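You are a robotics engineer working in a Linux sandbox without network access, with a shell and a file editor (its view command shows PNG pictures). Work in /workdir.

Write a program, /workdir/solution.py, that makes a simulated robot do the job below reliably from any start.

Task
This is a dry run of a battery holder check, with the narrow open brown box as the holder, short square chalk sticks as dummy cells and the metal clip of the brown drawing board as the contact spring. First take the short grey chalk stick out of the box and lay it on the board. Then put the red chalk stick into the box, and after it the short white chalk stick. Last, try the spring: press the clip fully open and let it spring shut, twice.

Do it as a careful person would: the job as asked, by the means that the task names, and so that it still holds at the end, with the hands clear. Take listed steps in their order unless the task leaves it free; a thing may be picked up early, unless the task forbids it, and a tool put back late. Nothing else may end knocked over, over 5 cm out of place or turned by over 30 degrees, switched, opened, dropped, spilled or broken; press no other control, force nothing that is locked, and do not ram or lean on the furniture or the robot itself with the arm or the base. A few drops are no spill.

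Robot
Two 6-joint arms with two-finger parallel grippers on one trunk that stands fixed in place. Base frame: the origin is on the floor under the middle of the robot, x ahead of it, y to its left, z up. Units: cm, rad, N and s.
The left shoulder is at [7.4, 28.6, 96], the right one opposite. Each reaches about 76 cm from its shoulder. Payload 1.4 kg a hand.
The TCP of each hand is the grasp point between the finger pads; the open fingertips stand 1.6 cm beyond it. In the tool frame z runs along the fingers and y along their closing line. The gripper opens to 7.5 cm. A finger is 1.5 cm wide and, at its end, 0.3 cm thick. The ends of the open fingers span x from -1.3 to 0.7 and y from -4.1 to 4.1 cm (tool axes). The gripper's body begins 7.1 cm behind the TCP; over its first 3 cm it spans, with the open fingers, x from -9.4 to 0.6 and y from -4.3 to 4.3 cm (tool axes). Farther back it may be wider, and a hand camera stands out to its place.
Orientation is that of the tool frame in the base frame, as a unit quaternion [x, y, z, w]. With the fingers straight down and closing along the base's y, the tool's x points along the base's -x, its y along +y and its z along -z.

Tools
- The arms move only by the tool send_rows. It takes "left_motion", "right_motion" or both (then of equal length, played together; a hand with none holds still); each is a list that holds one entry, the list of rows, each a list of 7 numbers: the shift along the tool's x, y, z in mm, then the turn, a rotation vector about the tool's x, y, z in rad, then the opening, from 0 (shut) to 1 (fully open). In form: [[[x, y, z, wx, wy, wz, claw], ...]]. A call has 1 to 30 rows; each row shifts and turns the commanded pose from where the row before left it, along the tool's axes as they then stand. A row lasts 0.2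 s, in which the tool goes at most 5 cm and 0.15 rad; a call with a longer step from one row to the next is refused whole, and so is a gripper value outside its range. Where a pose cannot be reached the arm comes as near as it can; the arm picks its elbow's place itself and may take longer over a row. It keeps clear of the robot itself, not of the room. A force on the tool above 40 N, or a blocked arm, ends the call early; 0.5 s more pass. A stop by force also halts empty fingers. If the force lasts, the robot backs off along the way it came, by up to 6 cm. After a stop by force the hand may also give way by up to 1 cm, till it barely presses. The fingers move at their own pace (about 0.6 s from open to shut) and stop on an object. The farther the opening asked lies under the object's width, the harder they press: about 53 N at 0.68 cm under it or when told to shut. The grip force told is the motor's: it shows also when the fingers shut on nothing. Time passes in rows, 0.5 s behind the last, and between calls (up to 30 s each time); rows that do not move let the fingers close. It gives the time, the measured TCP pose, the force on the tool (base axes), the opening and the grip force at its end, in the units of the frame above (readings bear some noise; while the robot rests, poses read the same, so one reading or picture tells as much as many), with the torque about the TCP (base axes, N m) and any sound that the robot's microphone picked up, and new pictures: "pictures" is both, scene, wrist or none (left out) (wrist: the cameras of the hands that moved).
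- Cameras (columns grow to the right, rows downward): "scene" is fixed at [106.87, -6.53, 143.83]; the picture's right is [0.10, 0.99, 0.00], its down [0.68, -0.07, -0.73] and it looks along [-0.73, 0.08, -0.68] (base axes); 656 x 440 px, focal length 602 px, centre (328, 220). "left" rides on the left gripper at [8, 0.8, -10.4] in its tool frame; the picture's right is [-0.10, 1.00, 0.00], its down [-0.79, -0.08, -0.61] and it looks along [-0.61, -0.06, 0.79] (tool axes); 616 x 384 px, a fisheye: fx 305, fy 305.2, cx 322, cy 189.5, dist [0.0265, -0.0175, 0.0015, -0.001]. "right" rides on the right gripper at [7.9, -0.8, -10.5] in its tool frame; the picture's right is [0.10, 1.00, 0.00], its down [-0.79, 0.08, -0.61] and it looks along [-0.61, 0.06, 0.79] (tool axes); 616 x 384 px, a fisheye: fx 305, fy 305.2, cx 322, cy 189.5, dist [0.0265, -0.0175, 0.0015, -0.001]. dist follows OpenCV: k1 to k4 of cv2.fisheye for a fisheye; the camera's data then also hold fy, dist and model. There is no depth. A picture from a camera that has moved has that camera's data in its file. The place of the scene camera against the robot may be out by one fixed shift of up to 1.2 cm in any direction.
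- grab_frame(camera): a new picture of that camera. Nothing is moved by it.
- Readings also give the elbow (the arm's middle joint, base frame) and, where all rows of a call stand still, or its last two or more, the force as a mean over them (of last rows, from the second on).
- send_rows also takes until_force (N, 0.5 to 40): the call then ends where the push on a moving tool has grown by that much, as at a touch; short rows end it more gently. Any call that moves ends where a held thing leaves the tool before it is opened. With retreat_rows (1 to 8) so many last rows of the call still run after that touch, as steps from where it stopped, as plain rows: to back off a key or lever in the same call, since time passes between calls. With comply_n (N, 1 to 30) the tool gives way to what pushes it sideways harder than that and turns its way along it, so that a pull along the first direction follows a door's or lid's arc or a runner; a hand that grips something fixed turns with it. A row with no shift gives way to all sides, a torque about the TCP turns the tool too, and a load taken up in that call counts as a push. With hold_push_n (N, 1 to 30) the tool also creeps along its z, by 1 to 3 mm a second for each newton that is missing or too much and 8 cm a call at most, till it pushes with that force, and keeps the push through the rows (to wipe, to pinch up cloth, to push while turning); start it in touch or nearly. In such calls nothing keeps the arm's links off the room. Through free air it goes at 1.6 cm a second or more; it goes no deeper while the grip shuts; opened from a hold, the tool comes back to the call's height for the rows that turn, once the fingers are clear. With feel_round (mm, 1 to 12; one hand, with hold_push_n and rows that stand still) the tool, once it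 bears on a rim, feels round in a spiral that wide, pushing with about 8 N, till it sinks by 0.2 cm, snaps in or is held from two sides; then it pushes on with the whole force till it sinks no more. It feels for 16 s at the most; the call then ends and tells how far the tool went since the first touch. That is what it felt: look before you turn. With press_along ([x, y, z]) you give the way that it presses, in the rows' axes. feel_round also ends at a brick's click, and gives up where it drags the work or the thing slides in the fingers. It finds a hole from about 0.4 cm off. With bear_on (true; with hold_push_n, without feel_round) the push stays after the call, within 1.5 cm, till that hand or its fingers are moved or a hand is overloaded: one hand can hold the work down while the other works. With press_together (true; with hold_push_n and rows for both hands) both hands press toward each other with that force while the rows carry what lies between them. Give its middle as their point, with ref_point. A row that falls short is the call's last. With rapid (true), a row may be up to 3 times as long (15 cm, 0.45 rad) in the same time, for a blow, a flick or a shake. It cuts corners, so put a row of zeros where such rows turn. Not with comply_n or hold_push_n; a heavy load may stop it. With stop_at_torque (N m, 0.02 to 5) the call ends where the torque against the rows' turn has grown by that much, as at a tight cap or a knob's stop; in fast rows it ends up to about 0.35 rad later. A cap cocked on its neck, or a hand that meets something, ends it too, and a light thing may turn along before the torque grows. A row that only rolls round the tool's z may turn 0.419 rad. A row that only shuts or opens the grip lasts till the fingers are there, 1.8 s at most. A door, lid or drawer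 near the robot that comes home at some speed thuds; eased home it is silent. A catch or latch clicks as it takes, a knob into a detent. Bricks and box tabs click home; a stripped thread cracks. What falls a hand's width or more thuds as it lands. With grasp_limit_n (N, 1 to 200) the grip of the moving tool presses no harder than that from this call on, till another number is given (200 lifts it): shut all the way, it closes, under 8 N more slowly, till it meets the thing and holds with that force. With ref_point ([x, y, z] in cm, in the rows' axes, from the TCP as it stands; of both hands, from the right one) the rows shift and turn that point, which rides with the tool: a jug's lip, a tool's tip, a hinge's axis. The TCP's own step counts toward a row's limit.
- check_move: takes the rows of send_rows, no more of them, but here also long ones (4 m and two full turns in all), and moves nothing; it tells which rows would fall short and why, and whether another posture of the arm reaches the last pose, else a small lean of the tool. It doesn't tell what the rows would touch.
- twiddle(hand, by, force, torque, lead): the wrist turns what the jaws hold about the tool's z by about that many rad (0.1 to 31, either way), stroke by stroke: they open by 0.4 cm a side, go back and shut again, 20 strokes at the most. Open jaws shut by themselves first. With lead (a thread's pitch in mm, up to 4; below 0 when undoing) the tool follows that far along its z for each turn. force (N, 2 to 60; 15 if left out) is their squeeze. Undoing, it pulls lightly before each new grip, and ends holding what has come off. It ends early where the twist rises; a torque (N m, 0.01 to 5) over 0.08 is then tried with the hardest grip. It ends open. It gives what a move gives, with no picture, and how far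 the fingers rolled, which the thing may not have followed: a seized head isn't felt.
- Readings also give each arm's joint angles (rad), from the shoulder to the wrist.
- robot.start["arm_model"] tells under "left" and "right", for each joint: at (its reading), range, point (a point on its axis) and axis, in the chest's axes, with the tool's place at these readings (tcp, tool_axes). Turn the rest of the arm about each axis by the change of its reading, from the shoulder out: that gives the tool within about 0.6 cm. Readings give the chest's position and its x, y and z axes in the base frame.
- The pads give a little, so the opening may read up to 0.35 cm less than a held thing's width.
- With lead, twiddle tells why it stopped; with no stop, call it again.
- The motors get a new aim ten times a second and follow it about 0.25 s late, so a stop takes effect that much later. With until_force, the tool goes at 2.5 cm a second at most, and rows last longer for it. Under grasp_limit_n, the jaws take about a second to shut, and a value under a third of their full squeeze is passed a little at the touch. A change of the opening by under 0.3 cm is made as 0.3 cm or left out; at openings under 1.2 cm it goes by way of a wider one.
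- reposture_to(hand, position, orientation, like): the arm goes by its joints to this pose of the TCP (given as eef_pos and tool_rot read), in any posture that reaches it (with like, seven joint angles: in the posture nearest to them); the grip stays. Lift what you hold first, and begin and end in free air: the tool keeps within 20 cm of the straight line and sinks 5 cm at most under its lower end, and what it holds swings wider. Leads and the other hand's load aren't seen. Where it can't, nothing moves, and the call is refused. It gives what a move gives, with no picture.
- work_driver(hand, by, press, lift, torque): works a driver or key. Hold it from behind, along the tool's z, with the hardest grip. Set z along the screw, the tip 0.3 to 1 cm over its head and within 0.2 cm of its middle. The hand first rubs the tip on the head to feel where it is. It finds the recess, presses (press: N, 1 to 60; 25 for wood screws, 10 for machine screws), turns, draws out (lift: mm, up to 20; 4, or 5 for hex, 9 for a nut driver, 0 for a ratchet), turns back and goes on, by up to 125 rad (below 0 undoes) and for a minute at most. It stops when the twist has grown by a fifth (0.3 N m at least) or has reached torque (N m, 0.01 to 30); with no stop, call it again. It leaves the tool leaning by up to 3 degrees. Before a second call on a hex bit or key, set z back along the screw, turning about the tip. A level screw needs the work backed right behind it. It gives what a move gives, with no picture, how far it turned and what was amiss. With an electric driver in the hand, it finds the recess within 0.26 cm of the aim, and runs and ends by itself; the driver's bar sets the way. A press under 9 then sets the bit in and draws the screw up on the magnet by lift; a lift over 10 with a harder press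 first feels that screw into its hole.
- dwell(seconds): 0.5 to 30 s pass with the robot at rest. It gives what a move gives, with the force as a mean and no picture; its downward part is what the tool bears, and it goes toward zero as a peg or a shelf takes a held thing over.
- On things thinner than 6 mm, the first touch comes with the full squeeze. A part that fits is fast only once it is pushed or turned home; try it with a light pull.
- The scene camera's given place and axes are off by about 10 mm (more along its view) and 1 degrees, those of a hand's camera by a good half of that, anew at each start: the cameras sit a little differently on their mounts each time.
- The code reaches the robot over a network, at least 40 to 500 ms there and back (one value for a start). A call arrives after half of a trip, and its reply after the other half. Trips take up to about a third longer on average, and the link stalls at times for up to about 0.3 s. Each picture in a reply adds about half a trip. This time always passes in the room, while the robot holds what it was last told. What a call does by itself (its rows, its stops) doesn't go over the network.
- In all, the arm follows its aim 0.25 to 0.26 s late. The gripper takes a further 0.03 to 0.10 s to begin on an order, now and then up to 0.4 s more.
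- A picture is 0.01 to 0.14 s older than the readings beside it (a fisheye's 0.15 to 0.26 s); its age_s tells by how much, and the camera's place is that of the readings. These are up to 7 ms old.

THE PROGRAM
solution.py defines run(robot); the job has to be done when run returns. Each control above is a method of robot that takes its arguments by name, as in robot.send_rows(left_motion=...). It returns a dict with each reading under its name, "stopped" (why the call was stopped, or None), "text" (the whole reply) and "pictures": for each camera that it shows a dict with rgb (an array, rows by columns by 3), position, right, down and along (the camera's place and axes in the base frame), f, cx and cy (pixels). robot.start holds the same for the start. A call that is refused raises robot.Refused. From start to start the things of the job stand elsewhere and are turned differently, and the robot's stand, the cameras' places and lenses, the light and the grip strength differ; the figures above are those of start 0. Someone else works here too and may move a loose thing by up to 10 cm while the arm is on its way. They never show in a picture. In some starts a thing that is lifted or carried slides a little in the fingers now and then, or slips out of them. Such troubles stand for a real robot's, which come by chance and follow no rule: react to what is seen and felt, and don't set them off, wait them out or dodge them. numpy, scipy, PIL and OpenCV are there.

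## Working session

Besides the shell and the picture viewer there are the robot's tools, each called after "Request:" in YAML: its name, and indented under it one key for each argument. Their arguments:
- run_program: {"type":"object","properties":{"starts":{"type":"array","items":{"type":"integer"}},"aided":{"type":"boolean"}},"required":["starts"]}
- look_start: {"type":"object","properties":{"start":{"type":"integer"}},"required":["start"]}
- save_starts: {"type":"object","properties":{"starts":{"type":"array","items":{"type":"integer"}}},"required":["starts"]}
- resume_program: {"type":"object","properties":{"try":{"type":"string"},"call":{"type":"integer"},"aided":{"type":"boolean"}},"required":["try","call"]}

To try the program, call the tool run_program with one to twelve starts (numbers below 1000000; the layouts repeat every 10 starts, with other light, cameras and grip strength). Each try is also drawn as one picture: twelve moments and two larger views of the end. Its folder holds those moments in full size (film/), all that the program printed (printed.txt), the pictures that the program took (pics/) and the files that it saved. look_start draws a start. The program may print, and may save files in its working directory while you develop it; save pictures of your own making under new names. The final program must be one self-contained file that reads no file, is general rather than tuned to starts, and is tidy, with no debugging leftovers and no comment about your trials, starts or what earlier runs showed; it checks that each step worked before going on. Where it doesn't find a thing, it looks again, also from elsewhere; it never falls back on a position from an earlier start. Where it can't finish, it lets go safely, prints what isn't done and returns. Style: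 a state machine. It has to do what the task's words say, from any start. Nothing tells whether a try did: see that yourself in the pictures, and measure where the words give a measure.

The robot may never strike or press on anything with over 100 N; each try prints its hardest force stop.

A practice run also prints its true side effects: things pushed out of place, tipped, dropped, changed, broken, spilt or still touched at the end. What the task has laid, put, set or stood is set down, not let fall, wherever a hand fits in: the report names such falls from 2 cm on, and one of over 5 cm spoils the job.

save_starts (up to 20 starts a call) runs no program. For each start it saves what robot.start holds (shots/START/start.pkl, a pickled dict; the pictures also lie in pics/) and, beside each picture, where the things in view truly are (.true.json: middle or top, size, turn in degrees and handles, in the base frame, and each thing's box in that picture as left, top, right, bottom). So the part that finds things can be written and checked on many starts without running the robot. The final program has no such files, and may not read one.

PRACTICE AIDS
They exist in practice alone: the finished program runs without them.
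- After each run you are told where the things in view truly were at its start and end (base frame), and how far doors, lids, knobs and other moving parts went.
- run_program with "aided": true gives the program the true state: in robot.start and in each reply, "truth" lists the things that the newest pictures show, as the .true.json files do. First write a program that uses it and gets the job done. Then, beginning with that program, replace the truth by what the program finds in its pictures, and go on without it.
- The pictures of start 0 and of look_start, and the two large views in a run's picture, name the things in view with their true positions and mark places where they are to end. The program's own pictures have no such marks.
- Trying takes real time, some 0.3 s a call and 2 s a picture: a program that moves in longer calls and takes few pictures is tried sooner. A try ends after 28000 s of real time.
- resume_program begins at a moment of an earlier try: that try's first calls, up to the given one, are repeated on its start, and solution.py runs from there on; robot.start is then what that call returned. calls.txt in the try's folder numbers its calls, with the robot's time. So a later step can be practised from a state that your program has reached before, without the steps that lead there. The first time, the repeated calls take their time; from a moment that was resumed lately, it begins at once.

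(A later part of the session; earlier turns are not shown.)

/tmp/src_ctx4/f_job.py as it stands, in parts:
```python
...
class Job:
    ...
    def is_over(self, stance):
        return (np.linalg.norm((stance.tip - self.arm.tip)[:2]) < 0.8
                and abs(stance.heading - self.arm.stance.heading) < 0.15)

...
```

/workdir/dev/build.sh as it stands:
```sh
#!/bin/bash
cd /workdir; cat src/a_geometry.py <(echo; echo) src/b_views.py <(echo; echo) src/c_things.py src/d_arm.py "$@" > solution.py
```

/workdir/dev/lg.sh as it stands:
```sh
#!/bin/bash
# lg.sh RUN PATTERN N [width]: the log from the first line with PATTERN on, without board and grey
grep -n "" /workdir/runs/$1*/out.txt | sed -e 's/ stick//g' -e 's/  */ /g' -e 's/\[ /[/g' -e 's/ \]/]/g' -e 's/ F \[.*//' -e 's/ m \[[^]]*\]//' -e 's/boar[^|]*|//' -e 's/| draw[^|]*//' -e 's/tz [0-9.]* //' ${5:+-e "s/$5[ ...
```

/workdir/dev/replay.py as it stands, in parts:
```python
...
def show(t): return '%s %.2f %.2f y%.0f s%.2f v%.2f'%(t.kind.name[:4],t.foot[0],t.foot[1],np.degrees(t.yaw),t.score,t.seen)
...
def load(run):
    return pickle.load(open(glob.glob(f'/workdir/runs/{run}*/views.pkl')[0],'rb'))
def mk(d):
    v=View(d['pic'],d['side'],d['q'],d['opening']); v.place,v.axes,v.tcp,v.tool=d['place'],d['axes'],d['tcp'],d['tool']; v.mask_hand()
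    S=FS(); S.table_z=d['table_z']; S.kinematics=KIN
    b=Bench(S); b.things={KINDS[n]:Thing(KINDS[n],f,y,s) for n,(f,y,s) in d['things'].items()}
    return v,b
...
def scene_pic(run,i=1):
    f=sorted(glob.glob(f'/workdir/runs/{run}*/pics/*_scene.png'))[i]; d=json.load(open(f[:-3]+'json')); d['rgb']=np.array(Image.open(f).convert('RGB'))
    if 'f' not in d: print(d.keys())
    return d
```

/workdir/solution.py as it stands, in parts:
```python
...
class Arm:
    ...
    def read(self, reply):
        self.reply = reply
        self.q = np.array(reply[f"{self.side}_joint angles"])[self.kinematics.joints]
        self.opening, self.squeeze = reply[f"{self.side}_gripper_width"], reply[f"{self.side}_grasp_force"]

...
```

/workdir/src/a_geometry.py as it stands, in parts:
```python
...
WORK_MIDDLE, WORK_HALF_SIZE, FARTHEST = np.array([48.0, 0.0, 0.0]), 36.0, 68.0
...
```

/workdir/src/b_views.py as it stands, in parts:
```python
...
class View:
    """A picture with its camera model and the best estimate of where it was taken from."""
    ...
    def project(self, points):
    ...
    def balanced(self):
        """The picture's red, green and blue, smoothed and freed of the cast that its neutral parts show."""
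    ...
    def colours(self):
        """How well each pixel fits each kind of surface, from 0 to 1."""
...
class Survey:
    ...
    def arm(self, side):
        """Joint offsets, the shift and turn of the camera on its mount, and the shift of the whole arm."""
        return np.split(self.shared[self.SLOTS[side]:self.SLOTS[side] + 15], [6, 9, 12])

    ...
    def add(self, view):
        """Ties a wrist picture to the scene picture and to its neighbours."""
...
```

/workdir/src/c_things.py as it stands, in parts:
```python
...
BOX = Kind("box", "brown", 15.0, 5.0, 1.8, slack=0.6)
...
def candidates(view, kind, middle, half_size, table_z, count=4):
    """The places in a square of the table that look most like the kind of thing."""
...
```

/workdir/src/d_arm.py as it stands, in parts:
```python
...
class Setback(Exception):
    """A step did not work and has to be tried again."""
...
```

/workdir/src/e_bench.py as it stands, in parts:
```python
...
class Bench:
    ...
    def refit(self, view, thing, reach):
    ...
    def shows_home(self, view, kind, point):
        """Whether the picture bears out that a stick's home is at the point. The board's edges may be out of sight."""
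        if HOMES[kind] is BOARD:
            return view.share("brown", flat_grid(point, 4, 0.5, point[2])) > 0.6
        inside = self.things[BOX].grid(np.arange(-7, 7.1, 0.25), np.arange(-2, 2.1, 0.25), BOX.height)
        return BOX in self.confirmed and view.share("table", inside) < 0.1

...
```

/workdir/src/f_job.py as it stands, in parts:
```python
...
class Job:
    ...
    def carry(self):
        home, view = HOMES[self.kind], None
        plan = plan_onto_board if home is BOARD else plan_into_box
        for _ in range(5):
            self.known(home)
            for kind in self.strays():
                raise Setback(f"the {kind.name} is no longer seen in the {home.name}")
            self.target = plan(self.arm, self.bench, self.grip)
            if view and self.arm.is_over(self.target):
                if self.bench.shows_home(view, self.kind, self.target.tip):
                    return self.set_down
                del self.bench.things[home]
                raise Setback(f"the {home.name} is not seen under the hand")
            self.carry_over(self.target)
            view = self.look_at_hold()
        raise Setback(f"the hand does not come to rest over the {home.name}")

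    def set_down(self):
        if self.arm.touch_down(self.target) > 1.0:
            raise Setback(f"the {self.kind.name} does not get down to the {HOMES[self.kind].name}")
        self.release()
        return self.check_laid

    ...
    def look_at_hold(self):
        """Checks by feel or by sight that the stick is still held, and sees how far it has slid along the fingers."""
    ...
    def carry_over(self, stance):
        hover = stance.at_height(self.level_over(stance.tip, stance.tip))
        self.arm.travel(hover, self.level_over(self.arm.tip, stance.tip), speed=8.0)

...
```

```bash
cd /workdir && dev/lg.sh 060_start241 "^" 122 175 grey | tail -34 | grep -v true: ; echo; dev/lg.sh 060_start240 "^" 108 190 grey | tail -34
```

```text
89: look#24 t299 [58.94 -14.85 6.8] err [0.01 0.04 -0.21] |  box 61.1 -14.1 y92 s0.97 v0.98 |  red 62.4 -17.4 y94 s0.98 v1.00
91: look#25 t311 [56.6 -5.29 7.36] err [0.37 -0.06 0.33] |  box 61.1 -14.1 y92 s0.99 v0.96 |  red 62.5 -17.4 y94 s0.96 v1.00
93: look#26 t316 [59.7 -15.76 6.03] err [-0.46 -0. -0.99] |  box 61.1 -14.1 y92 s0.92 v0.86 |  red 62.4 -17.3 y93 s0.95 v1.00
95: look#27 t323 [59.04 -11.37 7.3] err [0.18 0.13 0.29] |  box 61.1 -14.0 y92 s0.97 v0.84 |  red 62.4 -17.4 y91 s0.98 v0.61
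97: look#28 t330 [60.59 -16.93 7.27] err [0.14 -0.05 0.25] |  box 61.1 -14.1 y92 s0.99 v0.85 |  red 62.4 -17.3 y93 s0.94 v1.00
99: look#29 t338 [59.02 -12.22 6.81] err [-0.14 0.16 -0.19] |  box 61.1 -14.0 y92 s0.97 v0.79 |  red 62.4 -17.4 y92 s0.97 v0.83
101: look#30 t345 [56.69 -7.65 6.29] err [-0.39 -0.61 -0.71] |  box 61.2 -14.1 y91 s1.00 v0.45 |  red 62.4 -17.4 y92 s0.97 v0.83
103: look#31 t353 [55.23 -3.29 6.66] err [-0.08 0.16 -0.36] |  box 60.9 -14.0 y90 s0.98 v0.30 |  red 62.4 -17.4 y92 s0.97 v0.83
105: look#32 t359 [45.91 -29.85 7.03] err [-0.04 0.06 0.04] |  box 60.9 -14.0 y90 s0.98 v0.30 |  red 62.4 -17.4 y92 s0.97 v0.83
107: look#33 t364 [45.9 -26.19 6.89] err [0.12 0.11 -0.1] |  box 61.2 -14.2 y94 s0.98 v0.82 |  red 62.4 -17.4 y92 s0.97 v0.83
109: look#34 t370 [46.58 -16.64 6.78] err [-0.06 -0.19 -0.2] |  box 61.1 -14.2 y91 s0.95 v0.46 |  red 62.4 -17.3 y94 s0.95 v0.92
111: look#35 t376 [45.09 -13.02 6.87] err [-0.27 0.05 -0.11] |  box 61.4 -14.1 y92 s0.99 v0.34 |  red 62.4 -17.3 y94 s0.95 v0.92
113: look#36 t382 [47.34 -3.11 6.74] err [0.04 -0.4 -0.25] |  box 61.0 -14.1 y90 s0.99 v0.45 |  red 62.4 -17.3 y94 s0.95 v0.92
115: look#37 t388 [45.1 0.14 6.85] err [-0.11 -0.08 -0.15] |  box 61.0 -14.1 y90 s0.99 v0.45 |  red 62.4 -17.3 y94 s0.95 v0.92
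117: look#38 t394 [45.94 9.07 6.5] err [0.05 -0.23 -0.51] |  box 61.0 -14.1 y90 s0.99 v0.45 |  red 62.4 -17.3 y94 s0.95 v0.92
119: look#39 t401 [43.43 11.98 7.82] err [0.03 0.31 0.81] |  box 61.0 -14.1 y90 s0.99 v0.45 |  red 62.4 -17.3 y94 s0.95 v0.92
121: !! Setback('the white is not to be seen')
122:recover white t401 tip [43.43 11.98 7.82] w 7.5 0.0 hpr [6.25 0. 0.]

75: look#20 t238 [52.68 -20.1 4.25] err [-0.04 0.17 0.22] |  box 65.0 -19.1 y95 s0.99 v0.35 | red 65.5 -21.9 y96 s0.88 v1.00 | whit 52.7 -20.3 y3 s0.98 v1.00 | grey 48.4 9.9 y45 s0.98 v1.00
76: true:  sang [65.4, -21.9, 76.5] y-85.0 t0 | whit [52.5, -20.3, 76.3] y3.0 t0 | will [64.7, -19.0, 76.9] y-85.0 t0 
77:grasp white t238 tip [52.68 -20.1 4.25] w 2.81 0.2 hpr [3.37 3.44 0.]
78:lift white t263 tip [52.61 -20.04 0.04] w 0.65 2.0 hpr [3.24 3.44 0.]
79: hold whit 0.3 -0.0 y1 s1.00 v0.26 [0.33 -0.04 0.] 0.0 1.9
80: look#21 t266 [52.43 -20.11 3.62] err [-0.18 -0.07 -0.37] |  box 65.0 -19.1 y95 s0.99 v0.35 | red 65.5 -21.9 y96 s0.88 v1.00 | whit 52.4 -20.1 y3 s0.00 v0.00 | grey 48.4 9.9 y45 s0.98 v1.
81: true:  sang [65.4, -21.9, 76.5] y-85.0 t0 | whit [52.4, -20.2, 80.0] y3.0 t1 | will [64.7, -19.0, 76.9] y-85.0 t0 
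82:recover white t290 tip [58.04 -17.45 3.84] w 0.0 36.3 hpr [-85.15 0. 10.31]
83:choose_step white t292 tip [57.98 -17.48 6.92] w 0.0 36.7 hpr [-85.15 0. 10.31]
84:find_stick white t292 tip [57.98 -17.48 6.92] w 0.0 36.7 hpr [-85.15 0. 10.31]
85: look#22 t297 [59.42 -18.11 7.09] err [-0.13 -0.01 0.09] |  box 65.5 -19.0 y92 s0.97 v0.89 | red 65.9 -21.9 y92 s0.94 v1.00 | whit 62.3 -17.1 y-85 s0.81 v0.53 | grey 48.4 9.9 y45 s0.98 v1
86: true:  sang [65.8, -21.9, 76.5] y-87.0 t0 | whit [61.7, -17.2, 76.3] y-85.0 t0 | will [65.6, -19.0, 76.9] y-89.0 t0
87:align_with_stick white t297 tip [59.42 -18.11 7.09] w 7.45 0.0 hpr [12.52 0. 0.]
88: look#23 t304 [61.87 -17.05 4.49] err [-0.38 0.06 0.] |  box 65.6 -19.2 y91 s0.88 v0.62 | red 65.8 -22.0 y93 s0.99 v0.66 | whit 61.8 -17.1 y95 s0.98 v1.00 | grey 48.4 9.9 y45 s0.98 v1.00
89: true:  sang [65.8, -21.9, 76.5] y-87.0 t0 | whit [61.7, -17.2, 76.3] y-85.0 t0 | will [65.6, -19.0, 76.9] y-89.0 t0 
90:grasp white t304 tip [61.87 -17.05 4.49] w 2.77 0.1 hpr [95.05 6.88 -13.75]
91:lift white t315 tip [61.44 -17.03 0.27] w 0.72 2.3 hpr [94.86 3.44 -13.75]
92: hold whit -1.1 0.3 y1 s0.88 v0.55 [-1.09 0.27 0.] 0.0 0.0
93: !! Setback('the white has slipped out of the fingers')
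94:recover white t318 tip [61.15 -17.27 3.61] w 0.68 0.0 hpr [94.86 3.44 -13.75]
95:choose_step white t322 tip [61.15 -17.4 6.72] w 1.25 0.1 hpr [94.86 3.44 -13.75]
96:find_stick white t322 tip [61.15 -17.4 6.72] w 1.25 0.1 hpr [94.86 3.44 -13.75]
97: look#24 t327 [58.13 -17.7 7.17] err [-0.29 0.21 0.17] |  box 65.8 -19.0 y93 s0.99 v0.88 | red 65.9 -21.9 y92 s0.89 v0.76 | whit 61.2 -17.3 y95 s1.00 v1.00 | grey 48.4 9.9 y45 s0.98 v1.00
98: true:  sang [65.8, -21.9, 76.5] y-87.0 t0 | whit [61.2, -17.3, 76.3] y-85.0 t0 | will [65.6, -19.0, 76.9] y-89.0 t0
99:align_with_stick white t327 tip [58.13 -17.7 7.17] w 7.45 0.2 hpr [12.98 0. 0.]
100: look#25 t334 [60.89 -17.45 4.12] err [-0.34 -0.14 -0.07] |  box 65.6 -19.0 y90 s1.00 v0.60 | red 65.9 -21.9 y92 s0.89 v0.76 | whit 61.3 -17.4 y94 s0.99 v0.88 | grey 48.4 9.9 y45 s0.98 v
101: true:  sang [65.8, -21.9, 76.5] y-87.0 t0 | whit [61.2, -17.3, 76.3] y-85.0 t0 | will [65.6, -19.0, 76.9] y-89.0 t0
102:grasp white t334 tip [60.89 -17.45 4.12] w 1.48 0.0 hpr [-84.92 0. 10.31]
103:lift white t351 tip [61.51 -17.25 0.3] w 0.68 3.0 hpr [-85.8 0. 10.31]
104: hold whit -0.0 -0.0 y-0 s1.00 v0.35 [-0.01 -0.02 0.] 0.0 0.1
105: look#26 t355 [61.66 -17.29 4.26] err [0.14 -0.05 0.26] |  box 65.6 -19.0 y90 s1.00 v0.48 | red 65.9 -21.9 y92 s0.89 v0.76 | whit 61.7 -17.3 y-86 s0.00 v0.00 | grey 48.4 9.9 y45 s0.98 v1
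106: true:  sang [65.8, -21.9, 76.5] y-87.0 t0 | whit [61.6, -17.3, 80.3] y-86.0 t10 | will [65.6, -19.0, 76.9] y-89.0 t0
107:carry white t355 tip [61.66 -17.29 4.26] w 0.65 0.1 hpr [-85.8 0. 10.31]
108: hold whit -0.0 0.0 y1 s1.00 v0.36 [-0.03 0.02 0.] -0.01 0.8
```

```bash
cd /workdir && dev/build.sh src/e_bench.py src/f_job.py dev/debug.py; python -c "import ast;ast.parse(open('solution.py').read())" && cp solution.py tmp/solution_v61_debug.py
```

```text
(no output)
```

Request:
run_program:
  starts: [300,301,302,303,304,305,306,307,308,309]

```text
start 300: the program ran to its end; ended at 297 s after 164 calls; force stops 0; side effects: none; picture: runs/061_start300/film.png
truly, at the start (base frame, cm): grey pastel stick middle [63.0, -19.0, 76.5], turned 0.0 degrees; drawing board top [49.8, 16.4, 76.4], turned -176.0 degrees; sanguine pastel stick middle [43.8, -15.2, 76.3], turned -47.0 degrees; willow box top [63.0, -19.0, 76.1], turned -90.0 degrees; white pastel stick middle [52.5, -20.3, 76.3], turned 3.0 degrees; drawing board clip middle [50.9, 1.0, 77.4], turned to -0.0 degrees (shut 0.0, open 32.0); drawing board middle [49.9, 15.2, 76.9], turned -176.0 degrees; willow charcoal box middle [63.0, -19.0, 76.9], turned -90.0 degrees
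truly, at the end (base frame, cm): grey pastel stick middle [47.7, 9.4, 76.7], turned 43.0 degrees; drawing board top [49.8, 16.4, 76.4], turned -176.0 degrees; sanguine pastel stick middle [63.2, -22.6, 76.5], turned -90.0 degrees; willow box top [62.6, -19.3, 76.1], turned -90.0 degrees; white pastel stick middle [63.3, -15.6, 76.5], turned 90.0 degrees; drawing board clip middle [50.9, 1.0, 77.4], turned to -0.0 degrees (shut 0.0, open 32.0); drawing board middle [49.9, 15.2, 76.9], turned -176.0 degrees
truly, parts that move: drawing board clip turns from 0 (shut) to 32 (open) degrees: -0 at the start, -0 to 32 on the way, -0 at the end
The job is done.

start 301: the program ran to its end; ended at 239 s after 147 calls; force stops 0; side effects: none; picture: runs/061_start301/film.png
truly, at the start (base frame, cm): grey pastel stick middle [58.0, -14.0, 76.5], turned 0.0 degrees; drawing board top [44.5, 14.1, 76.4], turned -178.0 degrees; sanguine pastel stick middle [40.9, -14.7, 76.3], turned 22.0 degrees; willow box top [58.0, -14.0, 76.1], turned -90.0 degrees; white pastel stick middle [51.6, -15.3, 76.3], turned 142.0 degrees; drawing board clip middle [45.1, -1.3, 77.4], turned to -0.0 degrees (shut 0.0, open 32.0); drawing board middle [44.5, 12.9, 76.9], turned -178.0 degrees
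truly, at the end (base frame, cm): grey pastel stick middle [44.5, 9.5, 76.7], turned 45.0 degrees; drawing board top [44.5, 14.1, 76.4], turned -178.0 degrees; sanguine pastel stick middle [58.0, -17.3, 76.5], turned -91.0 degrees; willow box top [57.8, -14.0, 76.1], turned -91.0 degrees; white pastel stick middle [57.9, -10.4, 76.5], turned -90.0 degrees; drawing board clip middle [45.1, -1.3, 77.4], turned to -0.0 degrees (shut 0.0, open 32.0); drawing board middle [44.5, 12.9, 76.9], turned -178.0 degrees
truly, parts that move: drawing board clip turns from 0 (shut) to 32 (open) degrees: -0 at the start, -0 to 32 on the way, -0 at the end
The job is done.

start 302: the program ran to its end; ended at 283 s after 174 calls; force stops 0; side effects: none; picture: runs/061_start302/film.png
truly, at the start (base frame, cm): grey pastel stick middle [58.0, -9.0, 76.5], turned 0.0 degrees; drawing board top [48.0, 21.2, 76.4], turned -180.0 degrees; sanguine pastel stick middle [47.9, -2.2, 76.3], turned 161.0 degrees; willow box top [58.0, -9.0, 76.1], turned -90.0 degrees; white pastel stick middle [50.6, -7.9, 76.3], turned -41.0 degrees; drawing board clip middle [48.0, 5.8, 77.4], turned to -0.0 degrees (shut 0.0, open 32.0); drawing board middle [48.0, 20.0, 76.9], turned -180.0 degrees; willow charcoal box middle [58.0, -9.0, 76.9], turned -90.0 degrees
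truly, at the end (base frame, cm): grey pastel stick middle [41.4, 13.7, 76.7], turned 52.0 degrees; drawing board top [48.0, 21.2, 76.4], turned 180.0 degrees; sanguine pastel stick middle [57.8, -12.2, 76.5], turned -91.0 degrees; willow box top [57.7, -8.9, 76.1], turned -90.0 degrees; white pastel stick middle [58.4, -5.4, 76.5], turned 91.0 degrees; drawing board clip middle [48.0, 5.8, 77.4], turned to -0.0 degrees (shut 0.0, open 32.0); drawing board middle [48.0, 20.0, 76.9], turned 180.0 degrees
truly, parts that move: drawing board clip turns from 0 (shut) to 32 (open) degrees: -0 at the start, -0 to 32 on the way, -0 at the end; compass leg turns from 0 (shut) to 45 (open) degrees: 0 at the start, 0 to 0 on the way, 0 at the end
Setback in set_down: stopped in row 1 (right hand): the held thing left the tool; the commanded pose is now the measured one
Setback in find_clip: the board is not where it was
The job is done.

start 303: the program ran to its end; ended at 317 s after 188 calls; force stops 0; side effects: none; picture: runs/061_start303/film.png
truly, at the start (base frame, cm): grey pastel stick middle [63.0, -14.0, 76.5], turned 0.0 degrees; drawing board top [52.4, 11.7, 76.4], turned -3.0 degrees; sanguine pastel stick middle [54.0, -11.9, 76.3], turned -170.0 degrees; willow box top [63.0, -14.0, 76.1], turned -90.0 degrees; white pastel stick middle [47.8, -10.0, 76.3], turned 104.0 degrees; drawing board clip middle [53.0, 27.1, 77.4], turned to -0.0 degrees (shut 0.0, open 32.0); drawing board middle [52.4, 12.9, 76.9], turned -3.0 degrees; sandpaper block middle [72.0, -52.0, 76.4], turned -70.0 degrees
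truly, at the end (base frame, cm): grey pastel stick middle [50.9, 6.7, 76.7], turned 39.0 degrees; drawing board top [52.4, 11.7, 76.4], turned -3.0 degrees; sanguine pastel stick middle [63.4, -17.2, 76.5], turned -91.0 degrees; willow box top [62.9, -14.0, 76.1], turned -90.0 degrees; white pastel stick middle [63.5, -10.6, 76.5], turned 91.0 degrees; drawing board clip middle [53.0, 27.1, 77.4], turned to -0.0 degrees (shut 0.0, open 32.0); drawing board middle [52.4, 12.9, 76.9], turned -3.0 degrees
truly, parts that move: drawing board clip turns from 0 (shut) to 32 (open) degrees: -0 at the start, -0 to 32 on the way, -0 at the end
The job is done.

start 304: the program ran to its end; ended at 262 s after 168 calls; force stops 0; side effects: none; picture: runs/061_start304/film.png
truly, at the start (base frame, cm): grey pastel stick middle [53.0, -14.0, 76.5], turned 0.0 degrees; drawing board top [41.0, 16.1, 76.4], turned 1.0 degrees; sanguine pastel stick middle [32.2, -5.7, 76.3], turned 90.0 degrees; willow box top [53.0, -14.0, 76.1], turned -90.0 degrees; white pastel stick middle [37.7, -9.3, 76.3], turned 65.0 degrees; drawing board clip middle [40.7, 31.5, 77.4], turned to -0.0 degrees (shut 0.0, open 32.0); drawing board middle [41.0, 17.3, 76.9], turned 1.0 degrees; finished leaf study middle [71.5, 24.5, 76.0], its own corners [[56.1, 34.2, 76.0], [57.2, 13.2, 76.0], [86.9, 14.8, 76.2], [85.8, 35.7, 76.0]], 100% lying open; sandpaper block middle [62.0, -52.0, 76.4], turned -70.0 degrees; blank sheet middle [71.5, 48.0, 76.0], its own corners [[56.9, 58.9, 76.0], [56.4, 37.9, 76.0], [86.1, 37.1, 76.0], [86.6, 58.1, 76.2]], 100% lying open; willow charcoal box middle [53.0, -14.0, 76.9], turned -90.0 degrees
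truly, at the end (base frame, cm): grey pastel stick middle [39.8, 11.4, 76.7], turned 51.0 degrees; drawing board top [41.0, 16.1, 76.4], turned 1.0 degrees; sanguine pastel stick middle [52.5, -17.2, 76.5], turned 91.0 degrees; willow box top [52.7, -13.9, 76.1], turned -90.0 degrees; white pastel stick middle [52.5, -10.8, 76.5], turned 91.0 degrees; drawing board clip middle [40.7, 31.5, 77.4], turned to -0.0 degrees (shut 0.0, open 32.0); drawing board middle [41.0, 17.3, 76.9], turned 1.0 degrees; willow charcoal box middle [52.7, -13.9, 76.9], turned -90.0 degrees
truly, parts that move: drawing board clip turns from 0 (shut) to 32 (open) degrees: -0 at the start, -0 to 32 on the way, -0 at the end
The job is done.

start 305: the program ran to its end; ended at 279 s after 155 calls; force stops 0; side effects: none; picture: runs/061_start305/film.png
truly, at the start (base frame, cm): grey pastel stick middle [58.0, -14.0, 76.5], turned 0.0 degrees; drawing board top [48.0, 16.2, 76.4], turned 180.0 degrees; sanguine pastel stick middle [49.8, -7.1, 76.3], turned -2.0 degrees; willow box top [58.0, -14.0, 76.1], turned -90.0 degrees; white pastel stick middle [38.7, -13.0, 76.3], turned 147.0 degrees; drawing board clip middle [48.0, 0.8, 77.4], turned to -0.0 degrees (shut 0.0, open 32.0); drawing board middle [48.0, 15.0, 76.9], turned 180.0 degrees; willow charcoal box middle [58.0, -14.0, 76.9], turned -90.0 degrees
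truly, at the end (base frame, cm): grey pastel stick middle [43.1, 8.9, 76.7], turned 46.0 degrees; drawing board top [48.0, 16.2, 76.4], turned 180.0 degrees; sanguine pastel stick middle [57.8, -17.2, 76.5], turned 90.0 degrees; willow box top [57.6, -14.1, 76.1], turned -90.0 degrees; white pastel stick middle [58.1, -10.5, 76.5], turned -90.0 degrees; drawing board clip middle [48.0, 0.8, 77.4], turned to -0.0 degrees (shut 0.0, open 32.0); drawing board middle [48.0, 15.0, 76.9], turned 180.0 degrees
truly, parts that move: drawing board clip turns from 0 (shut) to 32 (open) degrees: -0 at the start, -0 to 32 on the way, -0 at the end
The job is done.

start 306: the program ran to its end; ended at 261 s after 149 calls; force stops 0; side effects: none; picture: runs/061_start306/film.png
truly, at the start (base frame, cm): grey pastel stick middle [53.0, -14.0, 76.5], turned 0.0 degrees; drawing board top [39.0, 18.2, 76.4], turned 4.0 degrees; sanguine pastel stick middle [33.3, -16.6, 76.3], turned 52.0 degrees; willow box top [53.0, -14.0, 76.1], turned -90.0 degrees; white pastel stick middle [44.3, -15.2, 76.3], turned 95.0 degrees; drawing board clip middle [38.0, 33.6, 77.4], turned to -0.0 degrees (shut 0.0, open 32.0); drawing board middle [38.9, 19.4, 76.9], turned 4.0 degrees; willow charcoal box middle [53.0, -14.0, 76.9], turned -90.0 degrees; sandpaper block middle [62.0, -52.0, 76.4], turned -70.0 degrees
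truly, at the end (base frame, cm): grey pastel stick middle [39.0, 13.2, 76.7], turned 53.0 degrees; drawing board top [39.0, 18.2, 76.4], turned 4.0 degrees; sanguine pastel stick middle [52.8, -17.0, 76.5], turned 90.0 degrees; willow box top [52.8, -13.9, 76.1], turned -90.0 degrees; white pastel stick middle [52.9, -10.2, 76.5], turned 90.0 degrees; drawing board clip middle [38.0, 33.6, 77.4], turned to -0.0 degrees (shut 0.0, open 32.0); drawing board middle [38.9, 19.4, 76.9], turned 4.0 degrees; willow charcoal box middle [52.8, -13.9, 76.9], turned -90.0 degrees
truly, parts that move: drawing board clip turns from 0 (shut) to 32 (open) degrees: -0 at the start, -0 to 32 on the way, -0 at the end
The job is done.

start 307: the program ran to its end; ended at 266 s after 151 calls; force stops 0; side effects: none; picture: runs/061_start307/film.png
truly, at the start (base frame, cm): grey pastel stick middle [58.0, -14.0, 76.5], turned 0.0 degrees; drawing board top [48.0, 16.2, 76.4], turned 180.0 degrees; sanguine pastel stick middle [46.7, -21.0, 76.3], turned 177.0 degrees; willow box top [58.0, -14.0, 76.1], turned -90.0 degrees; white pastel stick middle [38.5, -16.1, 76.3], turned 31.0 degrees; drawing board clip middle [48.0, 0.8, 77.4], turned to -0.0 degrees (shut 0.0, open 32.0); drawing board middle [48.0, 15.0, 76.9], turned 180.0 degrees; willow charcoal box middle [58.0, -14.0, 76.9], turned -90.0 degrees; soft charcoal pencil middle [71.7, -27.5, 76.3], turned -170.0 degrees
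truly, at the end (base frame, cm): grey pastel stick middle [44.3, 9.3, 76.7], turned 45.0 degrees; drawing board top [48.0, 16.2, 76.4], turned 180.0 degrees; sanguine pastel stick middle [57.8, -17.6, 76.5], turned 90.0 degrees; willow box top [57.8, -14.1, 76.1], turned -90.0 degrees; white pastel stick middle [58.3, -10.6, 76.5], turned 91.0 degrees; drawing board clip middle [48.0, 0.8, 77.4], turned to -0.0 degrees (shut 0.0, open 32.0); drawing board middle [48.0, 15.0, 76.9], turned 180.0 degrees
truly, parts that move: drawing board clip turns from 0 (shut) to 32 (open) degrees: -0 at the start, -0 to 32 on the way, -0 at the end
The job is done.

start 308: the program ran to its end; ended at 243 s after 151 calls; force stops 0; side effects: none; picture: runs/061_start308/film.png
truly, at the start (base frame, cm): grey pastel stick middle [58.0, -9.0, 76.5], turned 0.0 degrees; drawing board top [44.2, 22.5, 76.4], turned 172.0 degrees; sanguine pastel stick middle [49.0, -15.0, 76.3], turned 88.0 degrees; willow box top [58.0, -9.0, 76.1], turned -90.0 degrees; white pastel stick middle [34.7, -12.4, 76.3], turned -114.0 degrees; drawing board clip middle [42.1, 7.2, 77.4], turned to -0.0 degrees (shut 0.0, open 32.0); drawing board middle [44.0, 21.3, 76.9], turned 172.0 degrees; willow charcoal box middle [58.0, -9.0, 76.9], turned -90.0 degrees
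truly, at the end (base frame, cm): grey pastel stick middle [38.6, 15.8, 76.7], turned 54.0 degrees; drawing board top [44.2, 22.5, 76.4], turned 172.0 degrees; sanguine pastel stick middle [58.1, -12.5, 76.5], turned 91.0 degrees; willow box top [57.7, -9.1, 76.1], turned -90.0 degrees; white pastel stick middle [58.5, -5.7, 76.5], turned -88.0 degrees; drawing board clip middle [42.1, 7.2, 77.4], turned to -0.0 degrees (shut 0.0, open 32.0); drawing board middle [44.0, 21.3, 76.9], turned 172.0 degrees
truly, parts that move: drawing board clip turns from 0 (shut) to 32 (open) degrees: -0 at the start, -0 to 32 on the way, -0 at the end
The job is done.

start 309: the program ran to its end; ended at 340 s after 195 calls; force stops 0; side effects: none; picture: runs/061_start309/film.png
truly, at the start (base frame, cm): grey pastel stick middle [58.0, -14.0, 76.5], turned 0.0 degrees; drawing board top [45.1, 14.7, 76.4], turned 13.0 degrees; sanguine pastel stick middle [43.7, -7.6, 76.3], turned -172.0 degrees; willow box top [58.0, -14.0, 76.1], turned -90.0 degrees; white pastel stick middle [41.5, -13.1, 76.3], turned 53.0 degrees; drawing board clip middle [41.6, 29.8, 77.4], turned to -0.0 degrees (shut 0.0, open 32.0); drawing board middle [44.8, 15.9, 76.9], turned 13.0 degrees; sandpaper block middle [67.0, -52.0, 76.4], turned -70.0 degrees; sponge middle [65.5, -76.0, 77.6]; willow charcoal box middle [58.0, -14.0, 76.9], turned -90.0 degrees
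truly, at the end (base frame, cm): grey pastel stick middle [43.2, 9.0, 76.7], turned 46.0 degrees; drawing board top [45.1, 14.7, 76.4], turned 13.0 degrees; sanguine pastel stick middle [58.0, -17.6, 76.5], turned -90.0 degrees; willow box top [57.9, -14.0, 76.1], turned -90.0 degrees; white pastel stick middle [58.3, -11.0, 76.5], turned 90.0 degrees; drawing board clip middle [41.6, 29.8, 77.4], turned to -0.0 degrees (shut 0.0, open 32.0); drawing board middle [44.8, 15.9, 76.9], turned 13.0 degrees
truly, parts that move: drawing board clip turns from 0 (shut) to 32 (open) degrees: -0 at the start, -0 to 32 on the way, -0 at the end
Setback in carry: the box is not seen under the hand
The job is done.
```

```bash
cd /workdir && for d in runs/061*; do echo -n "${d:14}: "; awk '/^press_clip/{if(s)printf "%s | ",s; s=""} /^   press /{s=s" "$2":"$(NF-3)} /released/{s=s" rel "$2} END{print s}' <(sed -e 's/\[[^]]*\]/V/g' $d/out.txt | awk '/^   press /{print "   press",$2,$4,"a","b","c";next}{print}') | sed 's/\.0:/:/g' | cut -c1-220; done; dev/lg.sh 061_start302 "^" 400 190 | grep -B7 -A6 '!!'; dev/lg.sh 061_start309 "^" 400 190 | grep -B5 -A6 '!!'
```

```text
300:  8:0.0 11:0.0 14:0.6 17:1.18 20:1.18 23:1.18 rel 1.32 |  8:0.0 11:0.0 14:0.46 17:1.2 20:1.2 23:1.2 rel 1.34
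301:  8:0.0 11:0.0 14:0.52 17:1.18 20:1.18 23:1.18 rel 1.43 |  8:0.0 11:0.0 14:0.19 17:1.18 20:1.18 23:1.18 rel 1.43
302:  8:0.0 11:0.0 14:0.26 17:1.16 20:1.16 23:1.16 rel 1.43 |  8:0.0 11:0.0 14:0.07 17:1.12 20:1.12 23:1.12 rel 1.43
303:  8:0.0 11:0.0 14:0.04 17:1.12 20:1.12 23:1.12 rel 1.35 |  8:0.0 11:0.0 14:0.12 17:1.07 20:1.07 23:1.07 rel 1.32
304:  8:0.0 11:0.0 14:0.19 17:0.99 20:1.17 23:1.17 26:1.17 rel 1.39 |  8:0.0 11:0.0 14:0.19 17:0.95 20:1.2 23:1.2 26:1.2 rel 1.35
305:  8:0.0 11:0.0 14:0.18 17:1.21 20:1.21 23:1.21 rel 1.35 |  8:0.0 11:0.02 14:0.23 17:1.19 20:1.19 23:1.19 rel 1.37
306:  8:0.0 11:0.0 14:0.06 17:0.73 20:1.19 23:1.19 26:1.19 rel 1.37 |  8:0.0 11:0.0 14:0.1 17:0.78 20:1.17 23:1.17 26:1.17 rel 1.42
307:  8:0.0 11:0.0 14:0.37 17:1.11 20:1.11 23:1.11 rel 1.32 |  8:0.0 11:0.0 14:0.48 17:1.17 20:1.17 23:1.17 rel 1.32
308:  8:0.0 11:0.0 14:0.33 17:1.21 20:1.21 23:1.21 rel 1.52 |  8:0.0 11:0.0 14:0.33 17:1.16 20:1.16 23:1.16 rel 1.45
309:  8:0.0 11:0.0 14:0.2 17:0.93 20:1.17 23:1.17 26:1.17 rel 1.39 |  8:0.0 11:0.0 14:0.25 17:1.01 20:1.15 23:1.15 26:1.15 rel 1.41
26:lift red t108 tip [47.6 -1.04 0.57] w 0.62 2.4 hpr [-19.56 3.44 0.]
27: hold red -0.1 0.0 y0 s1.00 v0.38 [-0.09 0.03 0.] 0.0 1.8
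28: look#10 t110 [47.58 -1.16 3.83] err [-0.02 -0.12 -0.16] |  box 58.2 -7.7 y88 s0.97 v0.16 | red 47.6 -1.2 y-20 s0.00 v0.00 | whit 50.8 -7.0 y139 s0.84 v1.00 | grey 41.6 15.5 y52 s1.00 v1.
29:carry red t110 tip [47.58 -1.16 3.83] w 0.62 1.8 hpr [-19.56 3.44 0.]
30: hold red -0.1 0.1 y0 s1.00 v0.39 [0.04 0.05 0.] -0.09 2.0
31: look#11 t117 [57.65 -10.87 3.53] err [-0.64 -0. -0.45] |  box 57.8 -7.9 y90 s0.99 v0.40 | red 57.6 -11.0 y88 s0.00 v0.00 | whit 50.6 -7.0 y140 s1.00 v1.00 | grey 41.6 15.5 y52 s1.00 v1.0
32:set_down red t117 tip [57.65 -10.87 3.53] w 0.62 2.0 hpr [87.92 10.31 -6.88]
33: !! Setback('stopped in row 1 (right hand): the held thing left the tool; the commanded pose is now the measured one')
34:recover red t123 tip [57.75 -11.22 0.48] w 0.62 2.2 hpr [89.66 6.88 -6.88]
35:choose_step red t126 tip [57.93 -11.24 7.08] w 1.23 0.1 hpr [89.66 6.88 -6.88]
36:find_stick red t126 tip [57.93 -11.24 7.08] w 1.23 0.1 hpr [89.66 6.88 -6.88]
37: look#12 t132 [54.8 -12.05 6.29] err [-0.4 0.07 -0.7] |  box 57.9 -7.9 y90 s0.98 v0.74 | red 58.0 -11.3 y89 s1.00 v1.00 | whit 50.7 -6.9 y140 s0.86 v1.00 | grey 41.6 15.5 y52 s1.00 v1.00
38:choose_step red t132 tip [54.8 -12.05 6.29] w 7.5 0.1 hpr [19.98 0. 0.]
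39:find_stick white t132 tip [54.8 -12.05 6.29] w 7.5 0.1 hpr [19.98 0. 0.]
--
56:choose_step white t188 tip [25.17 -40.03 20.56] w 7.48 0.1 hpr [0. 0. 0.]
57:find_clip white t188 tip [25.17 -40.03 20.56] w 7.48 0.1 hpr [0. 0. 0.]
58: look#18 t193 [38.2 8.76 15.03] err [0.08 -0.25 0.03] |  box 57.9 -7.9 y90 s1.00 v1.00 | red 58.0 -11.3 y89 s0.95 v0.92 | whit 58.5 -4.1 y91 s0.95 v1.00 | grey 42.6 11.8 y50 s0.99 v1.00
59: look#19 t198 [47.68 8.6 11.24] err [-0.1 2.48 0.18] |  box 57.4 -8.0 y95 s1.00 v0.41 | red 58.0 -11.3 y89 s0.95 v0.92 | whit 58.5 -4.1 y91 s0.95 v1.00 | grey 41.3 14.5 y51 s1.00 v0.85
60: look#20 t205 [47.45 4.45 7.65] err [-0.56 -0.62 -0.33] |  box 57.9 -8.0 y88 s0.99 v0.59 | red 58.0 -11.3 y89 s0.95 v0.92 | whit 58.5 -4.1 y91 s0.95 v1.00 | grey 41.3 14.5 y53 s1.00 v1.00
61: look#21 t209 [40.43 12.14 12.05] err [0.04 -0.24 0.05] |  box 57.9 -8.0 y88 s0.99 v0.59 | red 58.0 -11.3 y89 s0.95 v0.92 | whit 58.5 -4.1 y91 s0.95 v1.00 | grey 41.4 14.4 y52 s0.99 v1.00
62: look#22 t215 [48.93 0.85 5.42] err [0.21 0.22 -0.34] |  box 57.8 -8.2 y91 s1.00 v0.86 | red 58.0 -11.9 y90 s0.89 v1.00 | whit 58.7 -5.0 y89 s0.98 v0.95 | grey 41.4 14.4 y52 s0.99 v1.00
63: !! Setback('the board is not where it was')
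64:recover white t215 tip [48.93 0.85 5.42] w 0.0 43.5 hpr [-93.45 6.88 3.44]
65:choose_step white t218 tip [49.19 0.6 7.78] w 0.0 43.9 hpr [-93.45 6.88 3.44]
66:find_clip white t218 tip [49.19 0.6 7.78] w 0.0 43.9 hpr [-93.45 6.88 3.44]
67: look#23 t227 [41.56 21.59 17.8] err [0.34 -0.55 0.28] | box 57.9 -8.4 y90 s1.00 v1.00 | red 58.0 -11.9 y90 s0.89 v1.00 | whit 58.7 -5.0 y89 s0.98 v0.95 | grey 41.5 14.2 y52 s0.97 v1.00 |
68: look#24 t233 [47.78 3.45 5.24] err [-0.09 0.1 -0.5] | box 57.8 -8.5 y91 s1.00 v0.81 | red 58.0 -11.9 y90 s0.89 v1.00 | whit 58.7 -5.2 y88 s1.00 v0.92 | grey 41.5 14.2 y52 s0.97 v1.00 | b
69:press_clip white t233 tip [47.78 3.45 5.24] w 0.0 40.5 hpr [-89.78 3.44 0.]
27: hold red 0.0 0.1 y1 s0.93 v0.37 [0.04 0.08 0.] 0.0 3.1
28: look#10 t107 [43.63 -7.36 3.71] err [0.09 -0.07 -0.28] |  box 58.2 -13.7 y85 s0.98 v0.47 | red 43.6 -7.4 y8 s0.00 v0.00 | whit 41.5 -12.9 y53 s0.97 v1.00 | grey 43.3 9.5 y47 s0.99 v1.00
29:carry red t107 tip [43.63 -7.36 3.71] w 0.64 3.1 hpr [8.03 0. 0.]
30: hold red -0.0 0.1 y-0 s1.00 v0.38 [-0.06 0.1 0.] 0.04 2.8
31: look#11 t113 [58.19 -16.74 4.] err [0.01 0.21 -0.] |  box 58.2 -13.7 y85 s0.98 v0.47 | red 58.2 -16.7 y85 s0.00 v0.00 | whit 41.4 -12.8 y53 s0.98 v1.00 | grey 43.3 9.5 y47 s0.99 v1.00
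32: !! Setback('the box is not seen under the hand')
33:recover red t113 tip [58.19 -16.74 4.] w 0.64 2.8 hpr [85.48 6.88 -6.88]
34: hold red -0.0 0.1 y-0 s1.00 v0.36 [0.02 0.1 0.] -0.03 2.9
35: look#12 t118 [58.39 -16.73 4.54] err [0.2 0.01 0.54] |  red 58.4 -16.8 y85 s0.00 v0.00 | whit 41.4 -12.8 y53 s0.96 v1.00 | grey 43.3 9.5 y47 s0.99 v1.00
36:choose_step red t133 tip [43.45 -7.69 6.92] w 1.25 0.1 hpr [8.03 0. 0.]
37:find_stick red t133 tip [43.45 -7.69 6.92] w 1.25 0.1 hpr [8.03 0. 0.]
38: look#13 t142 [45.76 -30.12 7.69] err [-0.04 -0.09 0.2] |  red 43.7 -7.3 y8 s0.00 v0.00 | whit 41.4 -12.8 y53 s0.96 v1.00 | grey 43.3 9.5 y47 s0.99 v1.00
```

```bash
cd /workdir && dev/lg.sh 061_start309 "^" 400 170 | sed -n '3,8p;38,46p'; cat dev/v6.py | head -30; python dev/v6.py box 061_start309:10 061_start309:11 061_start309:12
```

```text
3: look#1 t16 [48. -21.91 11.57] err [0.33 -0.36 0.31] |  box 58.0 -14.2 y90 s0.95 v0.72
4: look#2 t22 [49.59 -19.47 7.95] err [0.02 0.43 -0.] |  box 58.0 -14.1 y90 s0.99 v0.84
5:choose_step None t22 tip [49.59 -19.47 7.95] w 7.5 0.1 hpr [-29.71 0. 0.]
6:find_stick grey t22 tip [49.59 -19.47 7.95] w 7.5 0.1 hpr [-29.71 0. 0.]
7: look#3 t28 [55.41 -15.26 6.82] err [0.16 -0.41 -0.09] |  box 58.0 -14.0 y90 s0.99 v0.92 | red 43.8 -7.4 y8 s0.90 v1.00 | whit 41.2 -13.3 y53 s0.90 v1.00
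8:align_with_stick grey t28 tip [55.41 -15.26 6.82] w 7.5 0.0 hpr [17.09 0. 0.]
38: look#13 t142 [45.76 -30.12 7.69] err [-0.04 -0.09 0.2] |  red 43.7 -7.3 y8 s0.00 v0.00 | whit 41.4 -12.8 y53 s0.96 v1.00 | grey 43.3 9.5 y47 s0.99 v1.00
39: look#14 t147 [41.29 -8.66 6.77] err [0.01 0.12 -0.23] |  red 43.7 -7.4 y8 s0.93 v1.00 | whit 41.5 -12.9 y53 s0.96 v1.00 | grey 43.3 9.5 y47 s0.99 v1.00 | box 58.2 -13
40:align_with_stick red t147 tip [41.29 -8.66 6.77] w 7.48 0.0 hpr [31.01 0. 0.]
41: look#15 t152 [43.55 -7.46 4.11] err [-0.15 -0.01 0.11] |  red 43.7 -7.4 y8 s0.99 v1.00 | whit 41.6 -12.9 y53 s0.94 v1.00 | grey 43.3 9.6 y47 s0.99 v1.00 | box 58.4 -1
42:grasp red t152 tip [43.55 -7.46 4.11] w 2.81 0.0 hpr [7.64 0. 0.]
43:lift red t179 tip [43.46 -7.46 0.22] w 0.64 3.2 hpr [7.57 0. 0.]
44: hold red 0.1 0.1 y0 s0.99 v0.36 [0.14 0.08 0.] 0.0 2.9
45: look#16 t182 [43.42 -7.67 3.68] err [-0.04 -0.21 -0.32] |  red 43.4 -7.7 y8 s0.00 v0.00 | whit 41.6 -12.9 y53 s0.93 v1.00 | grey 43.4 9.5 y46 s0.96 v1.00 | box 58.3 -
46:carry red t182 tip [43.42 -7.67 3.68] w 0.64 2.9 hpr [7.57 0. 0.]
exec(open('/workdir/dev/replay.py').read())
# v6.py kind run:i ...
kind={'box':BOX,'board':BOARD,'grey':GREY,'red':RED,'white':WHITE}[sys.argv[1]]
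cols=[]
for a in sys.argv[2:]:
    run,i=a.split(':'); i=int(i); V=load(run); v,b=mk(V[i]); _,b0=mk(V[i-1])
    old=b0.things.get(kind) or b.things[kind]; new=b.refit(v,old,1.2); print(a,show(scored(v,old,b.things.get(BOX) if kind in STICKS else None)),'->',show(new))
    im=v.rgb.copy()
    for t,c in ((old,(0,255,0)),(new,(255,0,255))):
        for x,y in v.project(outline(v,t)[0]): cv2.circle(im,(int(x),int(y)),0,c,-1)
    c=np.uint8(np.dstack([v.colours[kind.colour]*255*(0.3+0.7*v.shown)]*3))
    x=int(np.clip(v.project(new.foot)[0]-160,0,616-320)); s=np.s_[:300,x:x+320]
    cols.append(np.vstack([im[s],c[s]]))
cv2.imwrite('tmp/a.png',np.hstack(cols)[...,::-1])
061_start309:10 box 58.35 -13.79 y87 s0.99 v0.42 -> box 58.19 -13.66 y85 s0.98 v0.47
061_start309:11 box 58.19 -13.66 y85 s0.96 v0.47 -> box 57.97 -13.11 y90 s0.39 v0.46
061_start309:12 box 58.19 -13.66 y85 s0.99 v0.52 -> box 57.92 -13.82 y90 s0.97 v0.52
```

View /workdir/tmp/a.png

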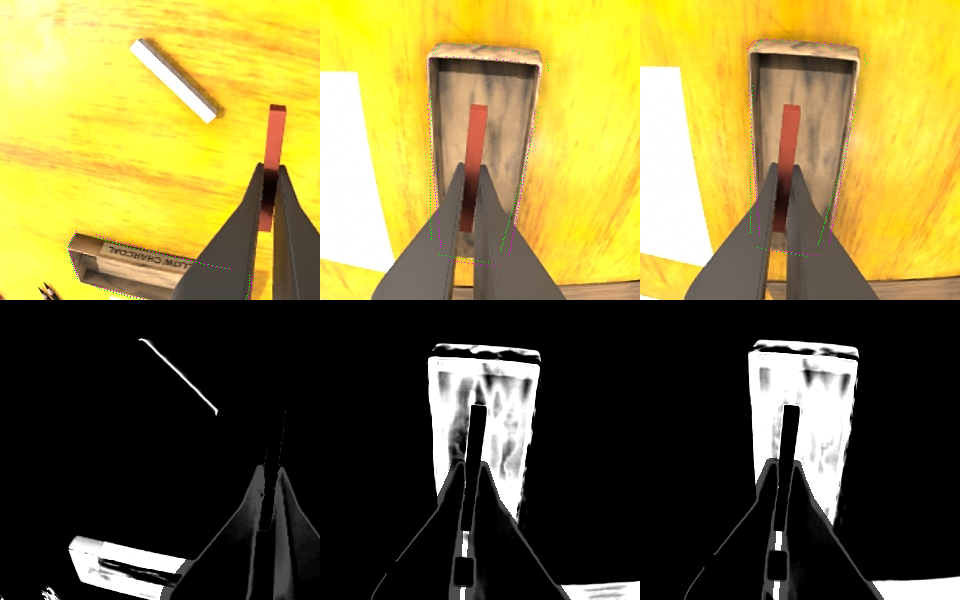

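```bash
cd /workdir && python - <<'EOF'
s=open('src/f_job.py').read()
old=s[s.index("            if view and self.arm.is_over(self.target):"):s.index("    def set_down(self):")]
new='''            if view and self.arm.is_over(self.target) and self.bench.shows_home(view, self.kind, self.target.tip):
                return self.set_down
            self.carry_over(self.target)
            view = self.look_at_hold()
        self.bench.things.pop(home, None)
        raise Setback(f"the {home.name} is not seen under the hand")

'''
s=s.replace(old,new)
open('src/f_job.py','w').write(s)
EOF
cat > dev/d6.py <<'EOF'
exec(open('/workdir/dev/replay.py').read())
for run in sys.argv[1:]:
  V=load(run); _,b=mk(V[5]); n=len(glob.glob(f'/workdir/runs/{run}*/pics/*_scene.png'))
  for i in range(n):
    v=View(scene_pic(run,i)); 
    c=list(candidates(v,BOX,WORK_MIDDLE,WORK_HALF_SIZE+7.5,76.0))
    print(run,i,[show(b.refit(v,g,1.5)) for g in c])
    if i==2: 
        x,y=np.int32(v.project(np.array([58,-14,77.]))); s=np.s_[y-50:y+50,x-90:x+90]
        cv2.imwrite('tmp/a.png',cv2.resize(np.vstack([v.rgb[s],np.uint8(np.dstack([v.colours['brown']*255]*3))[s]]),None,fx=3,fy=3)[...,::-1])
EOF
python dev/d6.py 061_start309
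```

```text
061_start309 0 ['box 33.21 22.93 y96 s0.00 v0.00', 'box 52.50 2.36 y12 s0.00 v0.00', 'box 43.07 0.21 y12 s0.00 v0.00', 'box 57.28 -14.55 y90 s0.98 v1.00']
061_start309 1 ['box 33.21 22.93 y96 s0.00 v0.00', 'box 52.50 2.36 y12 s0.00 v0.00', 'box 43.07 0.21 y12 s0.00 v0.00', 'box 57.29 -14.55 y90 s0.98 v1.00']
061_start309 2 ['box 33.21 22.93 y96 s0.00 v0.00', 'box 52.50 2.36 y12 s0.00 v0.00', 'box 43.07 0.21 y12 s0.00 v0.00', 'box 51.64 27.21 y108 s0.00 v0.00']
061_start309 3 ['box 57.23 -14.55 y90 s1.00 v1.00', 'box 33.21 22.93 y96 s0.00 v0.00', 'box 52.50 2.36 y12 s0.00 v0.00', 'box 43.07 0.21 y12 s0.00 v0.00']
061_start309 4 ['box 57.23 -14.56 y90 s1.00 v1.00', 'box 33.21 22.93 y96 s0.00 v0.00', 'box 52.50 2.36 y12 s0.00 v0.00', 'box 43.07 0.21 y12 s0.00 v0.00']
```

View /workdir/tmp/a.png

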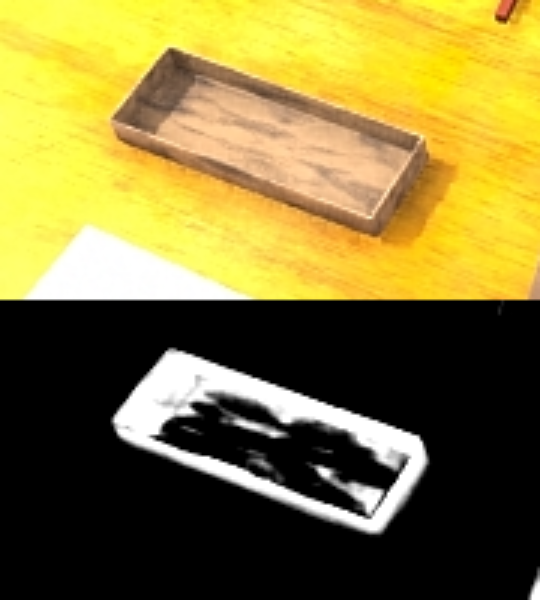

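```bash
cd /workdir && cat > dev/d7.py <<'EOF'
exec(open('/workdir/dev/replay.py').read())
rows=[]
for f in sorted(glob.glob('runs/0[3-6]*/pics/*_scene.png')):
    run=f.split('/')[1]
    if rows and rows[-1][0]==run: continue
    d=json.load(open(f[:-3]+'json')); d['rgb']=np.array(Image.open(f).convert('RGB')); v=View(d)
    r,g,b=v.balanced(); sure=(np.log(g/b)>0.85)&(np.log(r/g)<0.47)&(r>70)
    rows.append((run,np.median(r[sure]),np.median(g[sure]),np.median(b[sure]),np.median(v.rgb[...,0][sure])))
seen=set(); rows=[x for x in rows if not (x[0][4:] in seen or seen.add(x[0][4:]))]
rows.sort(key=lambda x:x[2])
print(len(rows))
for x in rows[::8]+rows[-8:]: print('%s r%.0f g%.0f b%.0f raw%.0f'%x,'r/g %.2f'%(x[1]/x[2]))
EOF
python dev/d7.py
```

```text
84
043_start201 r157 g115 b25 raw146 r/g 1.37
058_start238 r174 g136 b30 raw181 r/g 1.28
061_start307 r192 g147 b53 raw187 r/g 1.31
035_start6 r201 g151 b33 raw203 r/g 1.33
043_start207 r200 g155 b33 raw201 r/g 1.29
044_start225 r203 g158 b36 raw201 r/g 1.28
061_start302 r215 g163 b38 raw219 r/g 1.32
038_start31 r220 g168 b45 raw228 r/g 1.31
043_start206 r229 g175 b55 raw226 r/g 1.31
060_start248 r230 g181 b51 raw235 r/g 1.27
060_start244 r246 g192 b50 raw244 r/g 1.28
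057_start236 r240 g184 b42 raw239 r/g 1.31
044_start222 r236 g184 b64 raw228 r/g 1.28
059_start240 r238 g185 b43 raw232 r/g 1.29
036_start15 r241 g188 b45 raw237 r/g 1.28
060_start244 r246 g192 b50 raw244 r/g 1.28
043_start209 r245 g194 b67 raw249 r/g 1.26
034_start8 r255 g203 b44 raw254 r/g 1.25
061_start309 r241 g228 b56 raw255 r/g 1.06
```

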